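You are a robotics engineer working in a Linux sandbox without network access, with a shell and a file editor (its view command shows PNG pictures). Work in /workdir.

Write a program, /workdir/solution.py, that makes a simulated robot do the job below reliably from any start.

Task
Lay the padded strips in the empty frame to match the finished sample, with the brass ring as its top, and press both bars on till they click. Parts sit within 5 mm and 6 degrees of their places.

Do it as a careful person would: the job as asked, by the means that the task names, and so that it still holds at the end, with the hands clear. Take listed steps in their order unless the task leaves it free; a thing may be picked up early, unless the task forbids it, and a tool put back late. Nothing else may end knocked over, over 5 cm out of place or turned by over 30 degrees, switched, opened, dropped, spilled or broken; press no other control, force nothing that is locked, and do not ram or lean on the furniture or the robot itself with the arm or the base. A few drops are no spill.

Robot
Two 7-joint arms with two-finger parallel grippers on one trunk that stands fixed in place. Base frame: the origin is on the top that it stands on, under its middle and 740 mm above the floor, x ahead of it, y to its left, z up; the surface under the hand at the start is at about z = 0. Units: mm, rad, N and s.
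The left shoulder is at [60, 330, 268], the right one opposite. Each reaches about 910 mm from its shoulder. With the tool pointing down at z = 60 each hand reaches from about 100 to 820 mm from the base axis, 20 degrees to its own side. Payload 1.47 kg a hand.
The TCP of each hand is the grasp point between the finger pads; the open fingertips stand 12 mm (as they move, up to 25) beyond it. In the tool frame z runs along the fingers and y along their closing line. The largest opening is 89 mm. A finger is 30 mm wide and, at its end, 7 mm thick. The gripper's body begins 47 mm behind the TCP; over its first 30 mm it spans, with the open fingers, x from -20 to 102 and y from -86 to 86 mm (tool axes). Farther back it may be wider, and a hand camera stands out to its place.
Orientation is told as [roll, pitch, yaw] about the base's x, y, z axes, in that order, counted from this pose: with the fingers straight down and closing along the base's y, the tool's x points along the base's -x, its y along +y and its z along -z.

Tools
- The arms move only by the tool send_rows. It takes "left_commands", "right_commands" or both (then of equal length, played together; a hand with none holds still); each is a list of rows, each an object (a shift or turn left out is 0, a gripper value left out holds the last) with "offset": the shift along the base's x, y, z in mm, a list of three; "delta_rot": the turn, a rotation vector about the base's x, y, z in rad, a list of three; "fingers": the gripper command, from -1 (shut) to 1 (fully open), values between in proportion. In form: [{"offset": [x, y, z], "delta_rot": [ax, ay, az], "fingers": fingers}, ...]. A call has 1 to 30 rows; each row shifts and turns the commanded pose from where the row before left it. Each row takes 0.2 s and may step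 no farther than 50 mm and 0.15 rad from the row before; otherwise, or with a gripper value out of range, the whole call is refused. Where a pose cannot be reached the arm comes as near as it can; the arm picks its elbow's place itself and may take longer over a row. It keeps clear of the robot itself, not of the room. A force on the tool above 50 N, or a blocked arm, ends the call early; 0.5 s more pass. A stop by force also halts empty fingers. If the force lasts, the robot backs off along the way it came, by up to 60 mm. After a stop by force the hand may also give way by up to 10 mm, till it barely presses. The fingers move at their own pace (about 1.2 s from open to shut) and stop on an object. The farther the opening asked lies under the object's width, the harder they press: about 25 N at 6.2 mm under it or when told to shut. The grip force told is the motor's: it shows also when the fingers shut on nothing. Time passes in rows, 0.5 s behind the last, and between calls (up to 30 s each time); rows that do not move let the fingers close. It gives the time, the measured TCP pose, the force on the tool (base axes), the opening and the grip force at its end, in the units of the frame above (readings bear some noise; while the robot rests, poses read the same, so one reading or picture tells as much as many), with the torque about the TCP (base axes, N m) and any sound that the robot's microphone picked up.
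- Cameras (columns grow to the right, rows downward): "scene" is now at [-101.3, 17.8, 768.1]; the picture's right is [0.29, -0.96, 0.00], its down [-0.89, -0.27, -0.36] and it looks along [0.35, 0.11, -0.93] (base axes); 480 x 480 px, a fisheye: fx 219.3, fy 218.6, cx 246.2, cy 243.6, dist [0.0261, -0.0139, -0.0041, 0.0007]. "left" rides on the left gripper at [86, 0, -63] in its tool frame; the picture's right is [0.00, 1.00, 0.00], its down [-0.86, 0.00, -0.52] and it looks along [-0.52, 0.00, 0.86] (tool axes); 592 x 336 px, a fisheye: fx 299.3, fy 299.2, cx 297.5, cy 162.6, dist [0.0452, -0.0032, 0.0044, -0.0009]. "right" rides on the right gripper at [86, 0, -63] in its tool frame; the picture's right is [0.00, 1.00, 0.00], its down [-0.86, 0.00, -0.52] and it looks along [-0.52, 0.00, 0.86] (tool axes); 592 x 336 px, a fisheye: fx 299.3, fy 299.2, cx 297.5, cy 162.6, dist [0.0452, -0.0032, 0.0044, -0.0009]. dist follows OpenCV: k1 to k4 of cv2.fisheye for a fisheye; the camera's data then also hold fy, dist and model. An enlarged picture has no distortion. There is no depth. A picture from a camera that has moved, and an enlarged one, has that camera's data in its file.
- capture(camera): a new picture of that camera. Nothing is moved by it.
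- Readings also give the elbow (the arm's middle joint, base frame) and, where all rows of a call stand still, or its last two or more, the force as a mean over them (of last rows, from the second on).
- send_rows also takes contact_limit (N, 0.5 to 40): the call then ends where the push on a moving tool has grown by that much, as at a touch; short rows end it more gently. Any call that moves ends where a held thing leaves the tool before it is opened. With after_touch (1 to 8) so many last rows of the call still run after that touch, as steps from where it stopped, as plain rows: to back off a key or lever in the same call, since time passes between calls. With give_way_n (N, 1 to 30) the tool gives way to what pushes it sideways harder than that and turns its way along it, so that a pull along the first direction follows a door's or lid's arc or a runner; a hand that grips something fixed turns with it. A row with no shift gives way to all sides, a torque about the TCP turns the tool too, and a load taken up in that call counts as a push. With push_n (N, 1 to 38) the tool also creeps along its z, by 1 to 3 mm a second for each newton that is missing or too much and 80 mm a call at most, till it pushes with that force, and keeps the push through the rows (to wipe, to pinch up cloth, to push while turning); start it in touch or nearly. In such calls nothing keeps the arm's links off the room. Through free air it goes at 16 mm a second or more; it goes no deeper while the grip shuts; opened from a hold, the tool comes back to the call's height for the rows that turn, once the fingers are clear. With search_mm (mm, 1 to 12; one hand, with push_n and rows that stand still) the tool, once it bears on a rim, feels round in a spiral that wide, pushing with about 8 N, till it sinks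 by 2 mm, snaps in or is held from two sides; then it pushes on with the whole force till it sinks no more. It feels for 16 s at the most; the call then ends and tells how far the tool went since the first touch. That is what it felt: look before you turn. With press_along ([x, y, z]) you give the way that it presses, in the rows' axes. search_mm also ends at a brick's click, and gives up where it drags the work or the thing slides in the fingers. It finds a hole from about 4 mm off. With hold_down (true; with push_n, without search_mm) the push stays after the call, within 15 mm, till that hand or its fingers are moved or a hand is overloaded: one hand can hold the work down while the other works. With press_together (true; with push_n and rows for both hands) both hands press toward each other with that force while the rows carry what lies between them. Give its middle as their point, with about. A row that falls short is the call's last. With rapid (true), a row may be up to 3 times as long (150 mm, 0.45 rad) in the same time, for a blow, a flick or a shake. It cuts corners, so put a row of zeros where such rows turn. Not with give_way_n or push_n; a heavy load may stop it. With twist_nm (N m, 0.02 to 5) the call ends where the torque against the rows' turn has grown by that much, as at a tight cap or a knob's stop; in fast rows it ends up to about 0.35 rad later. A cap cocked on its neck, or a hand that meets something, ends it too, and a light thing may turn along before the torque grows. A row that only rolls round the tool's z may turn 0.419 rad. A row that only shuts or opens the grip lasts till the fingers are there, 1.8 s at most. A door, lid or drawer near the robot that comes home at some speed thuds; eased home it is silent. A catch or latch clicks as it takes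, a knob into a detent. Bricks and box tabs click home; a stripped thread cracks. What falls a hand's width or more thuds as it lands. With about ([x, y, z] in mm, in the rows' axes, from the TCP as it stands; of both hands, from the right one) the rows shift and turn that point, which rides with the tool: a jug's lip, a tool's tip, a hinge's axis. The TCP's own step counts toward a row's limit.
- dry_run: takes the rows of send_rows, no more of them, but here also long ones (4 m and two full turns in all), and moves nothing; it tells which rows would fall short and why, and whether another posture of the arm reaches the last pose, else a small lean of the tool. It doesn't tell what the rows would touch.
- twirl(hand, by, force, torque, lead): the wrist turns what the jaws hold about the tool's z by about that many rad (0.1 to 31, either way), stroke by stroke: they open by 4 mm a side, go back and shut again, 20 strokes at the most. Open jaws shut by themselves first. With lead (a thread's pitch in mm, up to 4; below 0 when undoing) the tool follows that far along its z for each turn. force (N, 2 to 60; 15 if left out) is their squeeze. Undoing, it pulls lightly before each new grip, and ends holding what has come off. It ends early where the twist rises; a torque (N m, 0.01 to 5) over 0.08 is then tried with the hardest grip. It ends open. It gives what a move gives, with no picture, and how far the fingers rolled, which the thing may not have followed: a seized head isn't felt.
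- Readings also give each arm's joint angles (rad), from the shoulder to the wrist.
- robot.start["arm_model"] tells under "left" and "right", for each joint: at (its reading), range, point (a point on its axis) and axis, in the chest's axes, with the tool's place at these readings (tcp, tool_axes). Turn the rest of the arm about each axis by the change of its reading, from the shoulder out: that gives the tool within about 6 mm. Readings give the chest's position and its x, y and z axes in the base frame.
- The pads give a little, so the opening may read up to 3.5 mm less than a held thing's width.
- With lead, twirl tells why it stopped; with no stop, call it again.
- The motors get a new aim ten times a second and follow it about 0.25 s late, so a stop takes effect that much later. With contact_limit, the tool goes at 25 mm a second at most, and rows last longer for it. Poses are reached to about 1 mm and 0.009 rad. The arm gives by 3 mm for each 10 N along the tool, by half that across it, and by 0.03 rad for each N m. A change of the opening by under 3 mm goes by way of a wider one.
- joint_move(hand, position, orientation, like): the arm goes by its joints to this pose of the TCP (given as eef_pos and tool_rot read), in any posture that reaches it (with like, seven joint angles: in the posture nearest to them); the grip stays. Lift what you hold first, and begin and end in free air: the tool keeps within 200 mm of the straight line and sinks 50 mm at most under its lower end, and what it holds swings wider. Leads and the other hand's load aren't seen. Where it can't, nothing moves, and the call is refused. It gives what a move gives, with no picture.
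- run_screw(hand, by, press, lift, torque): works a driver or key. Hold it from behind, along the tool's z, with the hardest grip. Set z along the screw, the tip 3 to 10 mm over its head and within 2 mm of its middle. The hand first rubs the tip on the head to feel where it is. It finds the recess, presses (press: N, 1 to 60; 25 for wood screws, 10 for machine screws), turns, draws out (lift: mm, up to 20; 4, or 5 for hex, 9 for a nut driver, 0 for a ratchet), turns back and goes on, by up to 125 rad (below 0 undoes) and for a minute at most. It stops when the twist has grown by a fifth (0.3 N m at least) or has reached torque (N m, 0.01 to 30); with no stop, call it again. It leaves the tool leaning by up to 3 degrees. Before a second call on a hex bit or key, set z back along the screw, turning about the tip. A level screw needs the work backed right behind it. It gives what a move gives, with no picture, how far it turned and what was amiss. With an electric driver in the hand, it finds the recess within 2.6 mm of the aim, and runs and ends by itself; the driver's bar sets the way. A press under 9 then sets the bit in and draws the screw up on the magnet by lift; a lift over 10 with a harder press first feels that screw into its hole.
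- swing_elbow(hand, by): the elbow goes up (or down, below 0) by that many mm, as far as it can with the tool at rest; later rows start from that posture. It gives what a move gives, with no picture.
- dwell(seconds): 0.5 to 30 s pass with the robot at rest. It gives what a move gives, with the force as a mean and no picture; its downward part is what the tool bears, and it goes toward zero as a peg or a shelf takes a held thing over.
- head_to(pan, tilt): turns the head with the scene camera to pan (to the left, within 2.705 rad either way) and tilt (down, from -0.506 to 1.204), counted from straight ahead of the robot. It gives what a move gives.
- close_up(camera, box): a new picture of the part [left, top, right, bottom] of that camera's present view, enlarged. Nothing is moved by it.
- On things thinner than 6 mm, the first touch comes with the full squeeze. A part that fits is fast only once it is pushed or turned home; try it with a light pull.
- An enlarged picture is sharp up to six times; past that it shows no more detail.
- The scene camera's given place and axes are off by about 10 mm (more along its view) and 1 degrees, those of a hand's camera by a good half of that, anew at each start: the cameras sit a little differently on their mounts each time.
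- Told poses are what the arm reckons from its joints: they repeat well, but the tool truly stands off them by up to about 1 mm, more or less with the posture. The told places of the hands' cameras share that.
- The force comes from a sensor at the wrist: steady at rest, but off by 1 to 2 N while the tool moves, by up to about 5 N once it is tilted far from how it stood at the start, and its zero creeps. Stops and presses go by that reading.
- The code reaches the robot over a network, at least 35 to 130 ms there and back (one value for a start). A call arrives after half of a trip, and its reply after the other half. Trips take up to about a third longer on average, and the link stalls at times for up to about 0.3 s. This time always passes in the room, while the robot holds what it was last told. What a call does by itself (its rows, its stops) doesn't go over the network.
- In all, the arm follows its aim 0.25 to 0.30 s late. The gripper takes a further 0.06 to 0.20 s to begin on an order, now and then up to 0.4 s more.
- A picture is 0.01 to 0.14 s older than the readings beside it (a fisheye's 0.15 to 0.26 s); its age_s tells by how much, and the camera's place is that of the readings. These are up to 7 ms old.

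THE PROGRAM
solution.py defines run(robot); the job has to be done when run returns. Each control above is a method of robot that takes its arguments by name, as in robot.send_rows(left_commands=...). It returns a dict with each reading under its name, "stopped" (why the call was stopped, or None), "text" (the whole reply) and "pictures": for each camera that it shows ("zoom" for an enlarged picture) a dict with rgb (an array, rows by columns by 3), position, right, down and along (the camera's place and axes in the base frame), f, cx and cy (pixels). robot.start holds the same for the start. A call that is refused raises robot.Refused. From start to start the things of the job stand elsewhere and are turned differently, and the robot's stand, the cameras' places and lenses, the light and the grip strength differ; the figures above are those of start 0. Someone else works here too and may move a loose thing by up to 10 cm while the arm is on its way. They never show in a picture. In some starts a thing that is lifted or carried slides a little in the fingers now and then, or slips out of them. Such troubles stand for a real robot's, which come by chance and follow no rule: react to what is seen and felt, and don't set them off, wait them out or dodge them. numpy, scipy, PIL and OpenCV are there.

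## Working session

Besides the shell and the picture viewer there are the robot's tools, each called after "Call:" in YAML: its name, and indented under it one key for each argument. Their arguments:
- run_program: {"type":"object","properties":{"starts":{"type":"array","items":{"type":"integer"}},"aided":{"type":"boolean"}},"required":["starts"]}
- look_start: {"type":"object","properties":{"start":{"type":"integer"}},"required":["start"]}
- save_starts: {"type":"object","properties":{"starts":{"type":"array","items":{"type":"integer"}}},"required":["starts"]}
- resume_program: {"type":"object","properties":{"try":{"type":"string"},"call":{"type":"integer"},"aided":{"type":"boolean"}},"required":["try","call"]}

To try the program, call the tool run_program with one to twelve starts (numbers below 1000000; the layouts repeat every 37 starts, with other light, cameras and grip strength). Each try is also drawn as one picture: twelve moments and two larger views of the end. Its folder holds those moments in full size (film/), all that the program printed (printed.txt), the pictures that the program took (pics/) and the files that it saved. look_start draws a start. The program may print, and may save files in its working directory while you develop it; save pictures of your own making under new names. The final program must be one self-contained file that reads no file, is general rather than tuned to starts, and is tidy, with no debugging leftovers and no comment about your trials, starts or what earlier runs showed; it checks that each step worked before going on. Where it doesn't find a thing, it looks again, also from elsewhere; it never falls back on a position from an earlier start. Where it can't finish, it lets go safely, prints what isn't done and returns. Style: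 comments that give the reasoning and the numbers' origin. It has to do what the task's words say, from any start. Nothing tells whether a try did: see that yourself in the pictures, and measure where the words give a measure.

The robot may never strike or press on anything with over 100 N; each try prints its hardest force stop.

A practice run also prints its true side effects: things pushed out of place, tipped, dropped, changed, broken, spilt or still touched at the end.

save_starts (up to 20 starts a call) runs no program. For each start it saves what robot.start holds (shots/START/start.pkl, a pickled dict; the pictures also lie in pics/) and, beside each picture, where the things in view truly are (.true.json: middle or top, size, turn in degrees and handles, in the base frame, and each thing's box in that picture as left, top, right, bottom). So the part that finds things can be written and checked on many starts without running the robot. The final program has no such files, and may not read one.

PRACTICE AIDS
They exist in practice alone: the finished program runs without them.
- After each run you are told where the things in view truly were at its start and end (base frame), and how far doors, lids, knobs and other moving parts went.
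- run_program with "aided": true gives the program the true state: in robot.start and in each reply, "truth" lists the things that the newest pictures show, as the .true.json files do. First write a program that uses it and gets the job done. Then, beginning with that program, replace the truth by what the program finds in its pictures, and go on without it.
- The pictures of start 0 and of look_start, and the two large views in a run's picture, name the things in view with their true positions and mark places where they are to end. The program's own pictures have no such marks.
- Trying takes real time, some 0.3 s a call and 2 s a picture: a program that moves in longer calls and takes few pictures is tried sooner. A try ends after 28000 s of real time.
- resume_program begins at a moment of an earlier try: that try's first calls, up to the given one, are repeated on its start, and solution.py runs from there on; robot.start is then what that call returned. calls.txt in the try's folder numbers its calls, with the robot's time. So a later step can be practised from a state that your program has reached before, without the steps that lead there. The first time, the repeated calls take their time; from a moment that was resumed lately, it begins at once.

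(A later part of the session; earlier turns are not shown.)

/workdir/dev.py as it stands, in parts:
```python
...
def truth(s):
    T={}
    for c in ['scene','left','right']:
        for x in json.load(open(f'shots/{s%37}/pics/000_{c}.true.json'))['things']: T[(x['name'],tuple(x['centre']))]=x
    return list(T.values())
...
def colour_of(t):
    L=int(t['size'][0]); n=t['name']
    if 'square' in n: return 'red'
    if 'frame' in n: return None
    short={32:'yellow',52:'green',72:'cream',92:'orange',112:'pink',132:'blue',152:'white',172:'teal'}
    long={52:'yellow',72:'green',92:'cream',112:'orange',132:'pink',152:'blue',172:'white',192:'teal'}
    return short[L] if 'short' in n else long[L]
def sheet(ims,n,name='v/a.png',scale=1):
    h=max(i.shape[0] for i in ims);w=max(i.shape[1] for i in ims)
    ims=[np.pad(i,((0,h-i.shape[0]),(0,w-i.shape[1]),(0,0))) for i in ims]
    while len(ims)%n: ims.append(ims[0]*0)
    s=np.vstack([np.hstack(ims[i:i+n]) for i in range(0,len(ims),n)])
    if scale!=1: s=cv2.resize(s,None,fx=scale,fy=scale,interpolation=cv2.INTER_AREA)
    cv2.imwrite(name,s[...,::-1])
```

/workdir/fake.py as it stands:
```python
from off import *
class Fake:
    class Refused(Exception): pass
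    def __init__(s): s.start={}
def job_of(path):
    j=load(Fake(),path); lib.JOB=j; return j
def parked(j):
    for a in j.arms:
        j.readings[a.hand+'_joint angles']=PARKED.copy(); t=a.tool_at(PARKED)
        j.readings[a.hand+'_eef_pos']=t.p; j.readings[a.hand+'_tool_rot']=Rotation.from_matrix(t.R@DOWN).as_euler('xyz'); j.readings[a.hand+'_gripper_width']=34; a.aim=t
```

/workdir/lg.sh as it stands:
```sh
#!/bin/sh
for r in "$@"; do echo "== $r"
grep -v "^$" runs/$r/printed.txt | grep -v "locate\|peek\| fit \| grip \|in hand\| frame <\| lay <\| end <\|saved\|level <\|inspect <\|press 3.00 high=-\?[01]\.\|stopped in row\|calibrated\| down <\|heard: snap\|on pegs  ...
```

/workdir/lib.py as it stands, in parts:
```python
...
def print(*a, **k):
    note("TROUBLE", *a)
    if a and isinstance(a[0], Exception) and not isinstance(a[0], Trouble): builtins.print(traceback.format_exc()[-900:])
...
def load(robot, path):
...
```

```bash
cd /workdir && cat n4.py off.py dev.py r2.py | cut -c1-220; ls runs | grep 028; W=120 N=16 ./lg.sh 028_start40 028_start45 028_start47 028_start48 028_start53 028_start54 028_start60 2>&1 | cut -c1-120
```

```text
from n2 import *
def edge_stage(V,part,base,grounds,allways=False):
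    spread=(3,2,2.5,0.15,2.5/max(part.half[0],25),0.04)
    ways=[(1.0,np.eye(3)),(0.92,turn(X,np.pi/2)),(0.92,turn(X,-np.pi/2)),(0.75,turn(X,np.pi))]
    out=[]
    for belief,R in ways:
        g=base@Pose(R=R); g.p[2]+=part.half[2]-part.half@np.abs(R[2])
        f=fit_part(V,part,g,spread,(3,2,1.5),stretch=0.03)
        L=f.length
        l=levelled(V,part,f,grounds)
        out.append((l.outline,l.faces,l.pose.p,l.pose.R,L,l.ends,f.pose.p,f.pose.R,f.outline))
    return out
def run(i):
    c=C[i]; V=views_of(c); part=part_of(c); g=Pose(*c['guess']); t0=time.time()
    along=g.R[:,0] if abs(g.R[2,0])<0.7 else g.R[:,1]; yaw=np.arctan2(along[1],along[0])
    g=Pose.flat(*g.p[:2],13,yaw)
    E=Evidence(V,part,g,'white' if c['T'] and c['T']['tilt']==180 else None)
    h=max(part.half[0],25)
    r=E.climb(g,part.size[0],(8,5,0,0,0,6/h,12),rounds=5)
    r=E.climb(r[1],r[2],(5,4,7,0,6/h,3/h,8),rounds=12)
    base=r[1].shifted(-1.2*Z); t1=time.time()
    e=edge_stage(V,part,base,(0,8))
    return i,(r[0],r[1].p,r[1].R,r[2],r[3]),e,(t1-t0,time.time()-t1)
if __name__=='__main__':
    from multiprocessing import Pool
    cv2.setNumThreads(1)
    with Pool(2) as p: R=p.map(run,range(len(C)),chunksize=4)
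    pickle.dump(R,open('n4.pkl','wb'))
from lib import *
from dev import *
import lib
CAM=Pose((86,0,-63),np.array([[0,1,0],[-0.857,0,-0.515],[-0.515,0,0.857]]).T)
def hv(run,n,w,st=None):
    st=st or pickle.load(open(f'{run}/prep.pkl','rb'))
    p=pics(run,'%03d_*'%n)[0]; h=0 if 'left' in p['file'] else 1
    v=View(p,st['arms'][h][0]); tool=v.told@CAM.inv(); y,tip=w/2,fingertip(w)
    for s, (x, thick, back) in itertools.product((1, -1), ((16, 9, -1), (16, 19, 16),(18, 30, 36), (20, 45, 52))):
        v.block_box(tool, (-x, s * (y - 0.5), -45), (x, s * (y + thick), tip - back))
    v.tool=tool
    return v
def draw(v,part,pose,like=False,size=400):
    P,A,I,O=silhouette(part,pose.inv()(v.pose.p)); L=own_colours(v,part,pose)
    m=Edges(v,L,pose,P,A,I,max(2,1.5*v.pixels_per_mm(pose.p)))
    im=v.rgb.astype(np.uint8) if not like else np.dstack([L*255]*3).astype(np.uint8)
    uv=v.project(pose(O)); lo=np.maximum(uv.min(0)-20,0).astype(int); hi=np.minimum(uv.max(0)+20,im.shape[1::-1]).astype(int)
    if (hi-lo).min()<5: return np.zeros((10,10,3),np.uint8)
    k=size/(hi-lo).max(); im=cv2.resize(im[lo[1]:hi[1],lo[0]:hi[0]],None,fx=k,fy=k,interpolation=cv2.INTER_CUBIC)
    f=lambda u:tuple(((u-lo+0.5)*k).astype(int).tolist())
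    for u in v.project(pose(P)): cv2.circle(im,f(u),1,(255,0,0),-1)
    for u in m.found: cv2.circle(im,f(u),1,(0,255,0),-1)
    return im
print=builtins.print
import json,glob,os,cv2,numpy as np,pickle
def pics(d,pat='*'):
    out=[]
    for f in sorted(glob.glob(f'{d}/pics/{pat}.png')):
        c=json.load(open(f[:-4]+'.json')); c={k:(np.array(v) if isinstance(v,list) else v) for k,v in c.items()}
        c['rgb']=cv2.imread(f)[...,::-1].copy(); c['file']=os.path.basename(f); out.append(c)
    return out
def truth(s):
    T={}
    for c in ['scene','left','right']:
        for x in json.load(open(f'shots/{s%37}/pics/000_{c}.true.json'))['things']: T[(x['name'],tuple(x['centre']))]=x
    return list(T.values())
COL={32:'yellow',52:None,72:None}
def colour_of(t):
    L=int(t['size'][0]); n=t['name']
    if 'square' in n: return 'red'
    if 'frame' in n: return None
    short={32:'yellow',52:'green',72:'cream',92:'orange',112:'pink',132:'blue',152:'white',172:'teal'}
    long={52:'yellow',72:'green',92:'cream',112:'orange',132:'pink',152:'blue',172:'white',192:'teal'}
    return short[L] if 'short' in n else long[L]
def sheet(ims,n,name='v/a.png',scale=1):
    h=max(i.shape[0] for i in ims);w=max(i.shape[1] for i in ims)
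    ims=[np.pad(i,((0,h-i.shape[0]),(0,w-i.shape[1]),(0,0))) for i in ims]
    while len(ims)%n: ims.append(ims[0]*0)
    s=np.vstack([np.hstack(ims[i:i+n]) for i in range(0,len(ims),n)])
    if scale!=1: s=cv2.resize(s,None,fx=scale,fy=scale,interpolation=cv2.INTER_AREA)
    cv2.imwrite(name,s[...,::-1])


def run(robot):
    global JOB
    job = JOB = load(Spy(robot), '/workdir/runs/RUN/PKL.pkl')
    job.work()
    job.leave()
    note("END", *job.left_over(), real=time.time() - T0)
    builtins.print('\n' * 3000)
028_start38
028_start40
028_start41
028_start45
028_start47
028_start48
028_start50
028_start51
028_start53
028_start54
028_start57
028_start60
== 028_start40
 170 #124 TROUBLE fingers didn't get down beside white 152 mm
 536 #358 END white 152 mm pink piece of 132 mm pink piece of 112 mm cream piece of 92 mm cream piece of 72 mm yellow pi
== 028_start45
 140 #104 TROUBLE fingers shut to 0.0 mm on white 152 mm
 231 #171 TROUBLE views of pink 132 mm don't agree
 302 #226 TROUBLE no hand can get at cream 92 mm
 302 #226 drag right <171.8 93.8 37.1|0.000 0.000 0.000> way=[-30 52 0] cost=-25.00
 326 #236 TROUBLE no hand can get at cream 92 mm
 396 #292 TROUBLE no hand can get at cream 72 mm
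 396 #292 drag right <583.9 -314.3 36.5|0.000 0.000 0.393> way=[60 0 0] cost=-25.00
 415 #299 TROUBLE no hand can get at cream 72 mm
 483 #348 refused <319.1 -51.4 125.5|-0.003 -0.002 -0.105> <140.3 214.9 89.1|1.000 0.000 0.000> q=[7.4 -1.4 0.8 25.1 0.1
 484 #350 refused <284.0 -22.8 125.3|-0.002 0.000 -0.143> <140.3 214.9 89.1|1.000 0.000 0.000> q=[9.1 -1.4 0.3 25.2 0 7.
 557 #400 refused <173.3 32.8 124.9|-0.002 -0.004 -1.794> <140.6 214.2 89.5|1.000 0.000 0.000> q=[12 -1.4 0.7 25.1 0.2 7
 558 #402 refused <171.7 33.0 124.6|-0.002 -0.001 -1.415> <140.6 214.2 89.5|1.000 0.000 0.000> q=[12.2 -1.4 0.5 25.2 0.1
 611 #440     send_rows ["right hand out of reach, approached as far as arm can: row 4 (row 4: arm would meet robot's bo
 612 #440 TROUBLE right arm fell short: None
 625 #451     send_rows ["right hand out of reach, approached as far as arm can: row 3 (row 3: arm would meet robot's bo
 627 #451 TROUBLE fingers didn't get down beside red 32 mm
== 028_start47
 250 #180 TROUBLE cream 92 mm is nowhere to be seen
1231 #318 END cream 92 mm cream piece of 72 mm yellow piece of 52 mm yellow piece of 32 mm red piece of 32 mm green piec
== 028_start48
 220 #172 TROUBLE left arm fell short: None
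 230 #178 TROUBLE pink 112 mm met something above table
 364 #284 refused <171.1 -32.4 209.4|0.002 0.003 -2.811> <190.9 -96.6 89.1|1.000 0.000 -2.749> q=[11.9 -2.8 0.8 23.9 0.2
 366 #286 refused <171.3 -33.1 359.6|0.000 -0.002 -2.827> <190.9 -96.6 89.1|1.000 0.000 -2.749> q=[12.7 -3.3 0 20 0 14.8
 402 #313 refused <170.8 -33.5 210.4|0.003 0.001 -2.809> <190.1 -97.4 88.8|1.000 -0.000 -2.749> q=[12.3 -2.8 0.4 23.9 0.
 403 #315 refused <170.7 -33.5 360.6|0.000 0.002 -2.817> <190.1 -97.4 88.8|1.000 -0.000 -2.749> q=[12.8 -3.3 -0 19.9 -0 
 439 #341 refused <171.3 -32.7 209.8|-0.004 -0.002 -2.814> <190.7 -97.7 88.5|1.000 0.000 -2.749> q=[12.6 -2.8 0.1 23.8 0
 440 #343 refused <171.6 -33.0 359.4|-0.002 -0.002 -2.814> <190.7 -97.7 88.5|1.000 0.000 -2.749> q=[12.2 -3.3 0.4 19.9 0
 476 #370 TROUBLE fingers shut to 0.0 mm on yellow 52 mm
 542 #421 refused <171.4 -32.9 210.4|0.002 0.002 -2.814> <190.6 -97.1 88.9|1.000 0.000 -2.749> q=[12.3 -2.8 0.4 23.9 0.1
 543 #423 refused <171.6 -33.4 360.2|0.002 0.003 -2.820> <190.6 -97.1 88.9|1.000 0.000 -2.749> q=[12.8 -3.3 -0 19.9 -0 1
 579 #451 refused <171.5 -33.5 209.3|-0.000 0.002 -2.812> <190.4 -97.0 89.0|1.000 0.000 -2.749> q=[12.4 -2.8 0.3 23.8 0.
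 580 #453 refused <171.7 -34.2 361.0|0.002 -0.004 -2.819> <190.4 -97.0 89.0|1.000 0.000 -2.749> q=[12.6 -3.2 0.1 19.9 0.
 615 #480 TROUBLE fingers shut to 0.0 mm on yellow 52 mm
 638 #498 refused <170.4 -33.2 210.2|-0.004 0.003 -2.812> <190.0 -97.4 88.8|1.000 0.000 -2.749> q=[12.3 -2.8 0.4 23.8 0.
 640 #500 refused <170.7 -33.3 359.8|0.000 0.004 -2.821> <190.0 -97.4 88.8|1.000 0.000 -2.749> q=[12.8 -3.3 -0 20 -0 14.
== 028_start53
 105 #76 TROUBLE fingers shut to 0.0 mm on white 172 mm
 177 #131 TROUBLE fingers shut to 0.0 mm on white 152 mm
 183 #135 TROUBLE no hand can get at white 152 mm
 183 #135 drag left <370.1 221.0 30.8|0.000 0.000 0.000> way=[-60 0 0] cost=-25.00
 201 #142 TROUBLE no hand can get at white 152 mm
 223 #160 TROUBLE what was taken for white 152 mm has another length
 233 #167 TROUBLE views of white 152 mm don't agree
 271 #195 TROUBLE fingers didn't get down beside white 152 mm
 317 #227 TROUBLE fingers shut to 0.0 mm on white 152 mm
 354 #254 lower <391.3 32.0 51.0|0.000 0.001 0.007> met=6.93
 354 #254 TROUBLE white 152 mm met something 6.9 mm too high
 367 #264 lower <396.4 37.0 59.5|-0.002 0.004 0.004> met=15.43
 367 #264 TROUBLE white 152 mm met something 15.4 mm too high
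 439 #312 TROUBLE fingers shut to 18.5 mm on white 152 mm
 518 #366 lower <419.0 43.9 68.6|0.002 -0.002 -3.123> met=24.44
 518 #366 TROUBLE white 152 mm met something 24.4 mm too high
== 028_start54
 236 #179 TROUBLE fingers didn't get down beside cream 92 mm
 281 #208 TROUBLE views of cream 92 mm don't agree
 676 #496 TROUBLE fingers didn't get down beside blue 132 mm
 721 #524 TROUBLE fingers shut to 5.5 mm on blue 132 mm
 801 #577 TROUBLE views of blue 132 mm don't agree
 878 #633 lower <361.0 -100.7 61.5|0.000 0.002 -3.140> met=17.82
 878 #633 TROUBLE blue 132 mm met something 17.8 mm too high
 888 #640 lower <366.5 -95.7 61.2|-0.002 0.004 -3.140> met=17.30
 888 #640 TROUBLE blue 132 mm met something 17.3 mm too high
 911 #656 TROUBLE views of blue 132 mm don't agree
 944 #681 lower <355.2 -88.5 63.1|-0.002 0.005 -3.138> met=18.17
 944 #681 TROUBLE blue 132 mm met something 18.2 mm too high
 957 #691 lower <343.5 -100.1 62.9|0.003 0.007 -3.141> met=17.68
 957 #691 TROUBLE blue 132 mm met something 17.7 mm too high
 980 #707 TROUBLE views of blue 132 mm don't agree
1019 #734 TROUBLE fingers shut to 18.4 mm on blue 132 mm
== 028_start60
 311 #234 TROUBLE fingers shut to 18.0 mm on cream 72 mm
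 430 #321 refused <259.1 -124.5 1100.2|-0.697 -0.789 -1.477> <374.1 93.5 360.0|-0.000 0.000 -2.972> q=[7.3 -0.9 0.6 5.9 
 440 #331     send_rows ["right hand out of reach, approached as far as arm can: row 7 (row 7: arm would meet robot's bo
 442 #331 TROUBLE fingers didn't get down beside yellow 32 mm
 450 #337 refused <171.7 32.9 125.0|0.003 -0.002 1.646> <157.4 267.4 71.2|0.016 -0.619 1.655> q=[12.6 -1.4 0.1 25.2 0.1 
 452 #339 refused <144.4 116.6 124.7|0.000 0.005 2.054> <157.4 267.4 71.2|0.016 -0.619 1.655> q=[13.1 0.9 0.8 22.5 -0.2 
 453 #341 refused <129.9 43.0 125.4|-0.003 0.002 2.044> <157.4 267.4 71.2|0.016 -0.619 1.655> q=[12.9 -1.4 0.9 25.2 0.1 
 453 #341 TROUBLE joint_move was refused: it found no way there; nothing moved
 481 #355 refused <366.7 121.9 360.3|-0.002 0.000 -1.649> <158.7 269.1 70.6|-0.000 0.600 -1.411> q=[9.2 2.6 0.7 13.3 -0.
 482 #357 refused <274.5 232.7 125.4|-0.002 0.000 -1.182> <158.7 269.1 70.6|-0.000 0.600 -1.411> q=[11.9 5.4 0.3 16 -0.2
 484 #359 refused <148.8 39.0 125.3|0.000 -0.002 -0.872> <158.7 269.1 70.6|-0.000 0.600 -1.411> q=[13.1 -1.4 0.3 25.2 0 
 484 #359 TROUBLE joint_move was refused: it found no way there; nothing moved
 513 #376     send_rows ["left hand out of reach, approached as far as arm can: row 1 (row 1: arm would meet robot's bod
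 514 #376 TROUBLE left arm fell short: None
 515 #378     send_rows ["left hand out of reach, approached as far as arm can: row 1 (row 1: arm would meet robot's bod
 901 #661 lower <372.2 332.7 58.0|0.000 -0.005 3.074> met=5.56
```

```bash
cd /workdir && grep -h -A3 " drag " runs/0*/printed.txt | cut -c1-190 | head -24; python3 - <<'E'
from dev import *
for s in range(37):
    o=[(colour_of(t),t['size'][0],t['tilt'],t['centre'][2]) for t in truth(s) if t['tilt']>2]
    if o: print(s,sorted(set(o)))
E
cat b3.py | cut -c1-200
```

```text
 346 #267 drag left <88.5 424.8 42.0|-0.600 0.000 -0.393> way=[60 0 0] cost=4.27
 358 #271 peek <88.8 425.2 40.7|-0.595 -0.002 -0.391> 0.00 [0 -0.1 1.2] [85.0, 418.0, 9.0],-55.0,0
 361 #273 peek <149.0 424.8 35.0|-0.597 0.002 -0.393> 0.00 [-0.1 -0.2 0.4] [94.0, 416.0, 9.0],-55.0,0
 369 #280 locate the yellow piece of 32 mm <95.7 415.7 12.1|0.022 -0.001 2.145> length=29.17 o=0.94 e=[1 1] f=0.91
--
 373 #284 drag left <96.5 422.0 44.0|-0.600 0.000 -0.393> way=[60 0 0] cost=4.26
 384 #288 peek <96.6 421.7 40.8|-0.599 0.000 -0.391> 0.00 [0.1 -0.2 1.1] [94.0, 416.0, 9.0],-55.0,0
 388 #290 peek <156.8 421.9 36.0|-0.599 0.000 -0.391> 0.00 [0.1 0 0.3] [105.0, 415.0, 9.0],-56.0,0
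 392 #294 locate the yellow piece of 32 mm <105.9 415.4 12.7|-0.013 0.002 2.169> length=29.89 o=0.91 e=[1 1] f=0.89
--
 610 #447 drag left <555.0 -115.8 46.3|0.000 0.000 1.571> way=[-52 -30 0] cost=-3.65
 628 #454 peek <555.5 -116.5 42.5|0.004 -0.003 1.571> 0.00 [0.3 0.1 0] [588.0, -108.0, 9.0],-168.0,0
 633 #456 peek <503.0 -146.2 31.5|0.002 -0.002 1.571> 0.00 [0.3 -0.2 -0.6] [575.0, -118.0, 9.0],-167.0,0
 638 #460 locate the orange piece of 92 mm <573.5 -118.2 10.4|-0.019 0.040 0.225> length=92.14 o=0.95 e=[1 1] f=0.99
--
 638 #460 drag left <540.4 -125.7 45.2|0.000 0.000 0.000> way=[-52 -30 0] cost=-0.46
 647 #464 peek <540.3 -125.9 42.6|-0.004 -0.002 -0.002> 0.00 [0.2 0.2 -0.1] [575.0, -118.0, 9.0],-167.0,0
 653 #466 peek <489.0 -156.8 44.5|-0.003 -0.007 -0.002> 0.00 [0 2.4 8.4] [540.0, -143.0, 26.0],-169.0,24
 657 #470 locate the orange piece of 92 mm <510.9 -146.8 13.1|-1.574 0.259 0.101> length=93.48 o=0.35 e=[-1 0] f=0.46
--
 302 #226 drag right <171.8 93.8 37.1|0.000 0.000 0.000> way=[-30 52 0] cost=-25.00
 318 #233 peek <171.6 94.0 42.7|-0.004 0.000 -0.003> 0.00 [0.1 0 0.6] [176.0, 87.0, 9.0],-124.0,0
 324 #235 peek <141.7 145.9 24.8|-0.002 0.000 -0.003> 0.00 [0.2 -0.8 2] [171.0, 98.0, 9.0],-124.0,0
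 326 #236 TROUBLE no hand can get at the cream piece of 92 mm
0 [('green', 52.0, 7, 12.0), ('teal', 172.0, 3, 13.0)]
2 [('blue', 132.0, 19, 15.0), ('cream', 72.0, 8, 14.0), ('orange', 92.0, 90, 10.0), ('teal', 172.0, 5, 17.0)]
3 [('pink', 112.0, 9, 16.0), ('red', 32.0, 18, 13.0), ('teal', 172.0, 6, 15.0)]
4 [('pink', 132.0, 90, 10.0), ('white', 152.0, 5, 15.0)]
5 [('pink', 132.0, 11, 15.0), ('teal', 172.0, 6, 15.0)]
6 [('blue', 152.0, 12, 14.0), ('teal', 172.0, 3, 14.0), ('teal', 192.0, 3, 14.0)]
7 [('blue', 152.0, 5, 15.0)]
8 [('cream', 72.0, 90, 10.0), ('teal', 172.0, 20, 16.0), ('yellow', 32.0, 90, 10.0), ('yellow', 52.0, 90, 10.0)]
9 [('pink', 132.0, 4, 14.0)]
10 [('teal', 172.0, 16, 16.0)]
11 [('blue', 152.0, 4, 14.0), ('teal', 172.0, 4, 14.0), ('yellow', 52.0, 90, 10.0)]
13 [('yellow', 52.0, 14, 15.0)]
14 [('green', 52.0, 90, 10.0), ('teal', 192.0, 5, 15.0)]
15 [('teal', 172.0, 4, 14.0)]
16 [('cream', 72.0, 7, 13.0), ('pink', 132.0, 8, 16.0)]
17 [('cream', 92.0, 90, 10.0)]
18 [('teal', 172.0, 5, 15.0)]
19 [('blue', 152.0, 3, 13.0), ('teal', 172.0, 3, 14.0)]
20 [('cream', 92.0, 9, 15.0), ('red', 32.0, 15, 13.0), ('teal', 172.0, 5, 14.0)]
21 [('pink', 132.0, 4, 13.0)]
22 [('blue', 152.0, 6, 17.0), ('teal', 172.0, 4, 15.0)]
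23 [('cream', 72.0, 90, 10.0), ('white', 152.0, 17, 14.0), ('white', 172.0, 5, 17.0)]
24 [('cream', 72.0, 9, 14.0)]
26 [('blue', 152.0, 13, 15.0), ('red', 32.0, 25, 16.0)]
27 [('teal', 172.0, 4, 14.0)]
29 [('pink', 132.0, 11, 14.0)]
30 [('pink', 132.0, 7, 14.0), ('white', 152.0, 6, 17.0)]
31 [('blue', 132.0, 90, 10.0)]
33 [('blue', 132.0, 5, 14.0), ('teal', 192.0, 3, 14.0)]
34 [('teal', 192.0, 3, 14.0)]
35 [('yellow', 52.0, 90, 10.0)]
36 [('pink', 112.0, 7, 16.0)]
from fake import *
j=job_of('runs/028_start45/prep.pkl'); parked(j); j.furniture[:]=[]
def options(part,pose,skews,leans):
    out=[]
    holds=[(pose,1)]
    if part.size[0]==part.size[1]: holds.append((pose@Pose.flat(0,0,0,np.pi/2),1))
    elif part.size[0]<75: holds.append((pose,0))
    for (pose,closing),flip in itertools.product(holds,(1,-1)):
        z,y=Z,flip*pose.R[:,closing]
        top=Pose(pose.p+z*9,np.array([np.cross(y,z),y,z]).T); half,width=part.half[1-closing],part.size[closing]
        for s,lean,skew in itertools.product((-1,-0.6,0,0.6,1),leans,skews):
            out.append((lifted(top@Pose((s*max(0,half-14),0,-5.5),turn(Z,skew)@turn(Y,lean)@DOWN),fingertip(width)),width+12+abs(skew)*35,lean,skew))
    return out
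for s in range(37):
    for t in truth(s):
        if not colour_of(t): continue
        if min(np.linalg.norm(np.array(t['centre'][:2])-c) for c in ((60,330),(60,-330),(0,0)))>140: continue
        part=Part(colour_of(t),t['size'],None); pose=Pose.flat(*t['centre'],np.radians(t['yaw']))
        res=[]
        for skews in ((0,),(0.3,-0.3),(0.6,-0.6)):
            O=options(part,pose,skews,(0,0.3,-0.3,0.45,-0.45,0.6,-0.6,0.85,-0.85)); best=(-99,)
            for a in j.arms:
                T=[o[0] for o in O]; g=a.feasible(T+[lifted(t,45) for t in T],O[0][1],NO_LOAD)[1].reshape(2,-1).min(0)
                i=g.argmax(); best=max(best,(g[i],a.hand[0],O[i][2],(g>0).sum()))
            res.append(best)
        if res[0][0]<8: print(s,part.colour,int(part.size[0]),t['centre'],t['yaw'],t['tilt'],' | '.join(' '.join(map(fmt,r)) for r in res))
```

```bash
cd /workdir && python3 - <<'E'
from dev import *
import pickle
ims=[]
for r in ('028_start48','028_start45','028_start53','028_start60'):
    st=pickle.load(open(f'runs/{r}/prep.pkl','rb'))
    im=np.dstack([st['wood'],st['wood'],np.where(st['seen'],st['wood'],120)]).astype(np.uint8)[::-1,::-1].copy()
    for c,size,slot,pose,done in st['parts']:
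        if pose:
            a,b=[pose[1]+s*pose[2][:,0]*size[0]/2 for s in (1,-1)]
            f=lambda p:(int((1020-p[1])/2.5),int((820-p[0])/2.5))
            cv2.line(im,f(a),f(b),(255,0,0),2)
    ims.append(im)
sheet(ims,2,scale=0.75)
E
```

```text
(no output)
```

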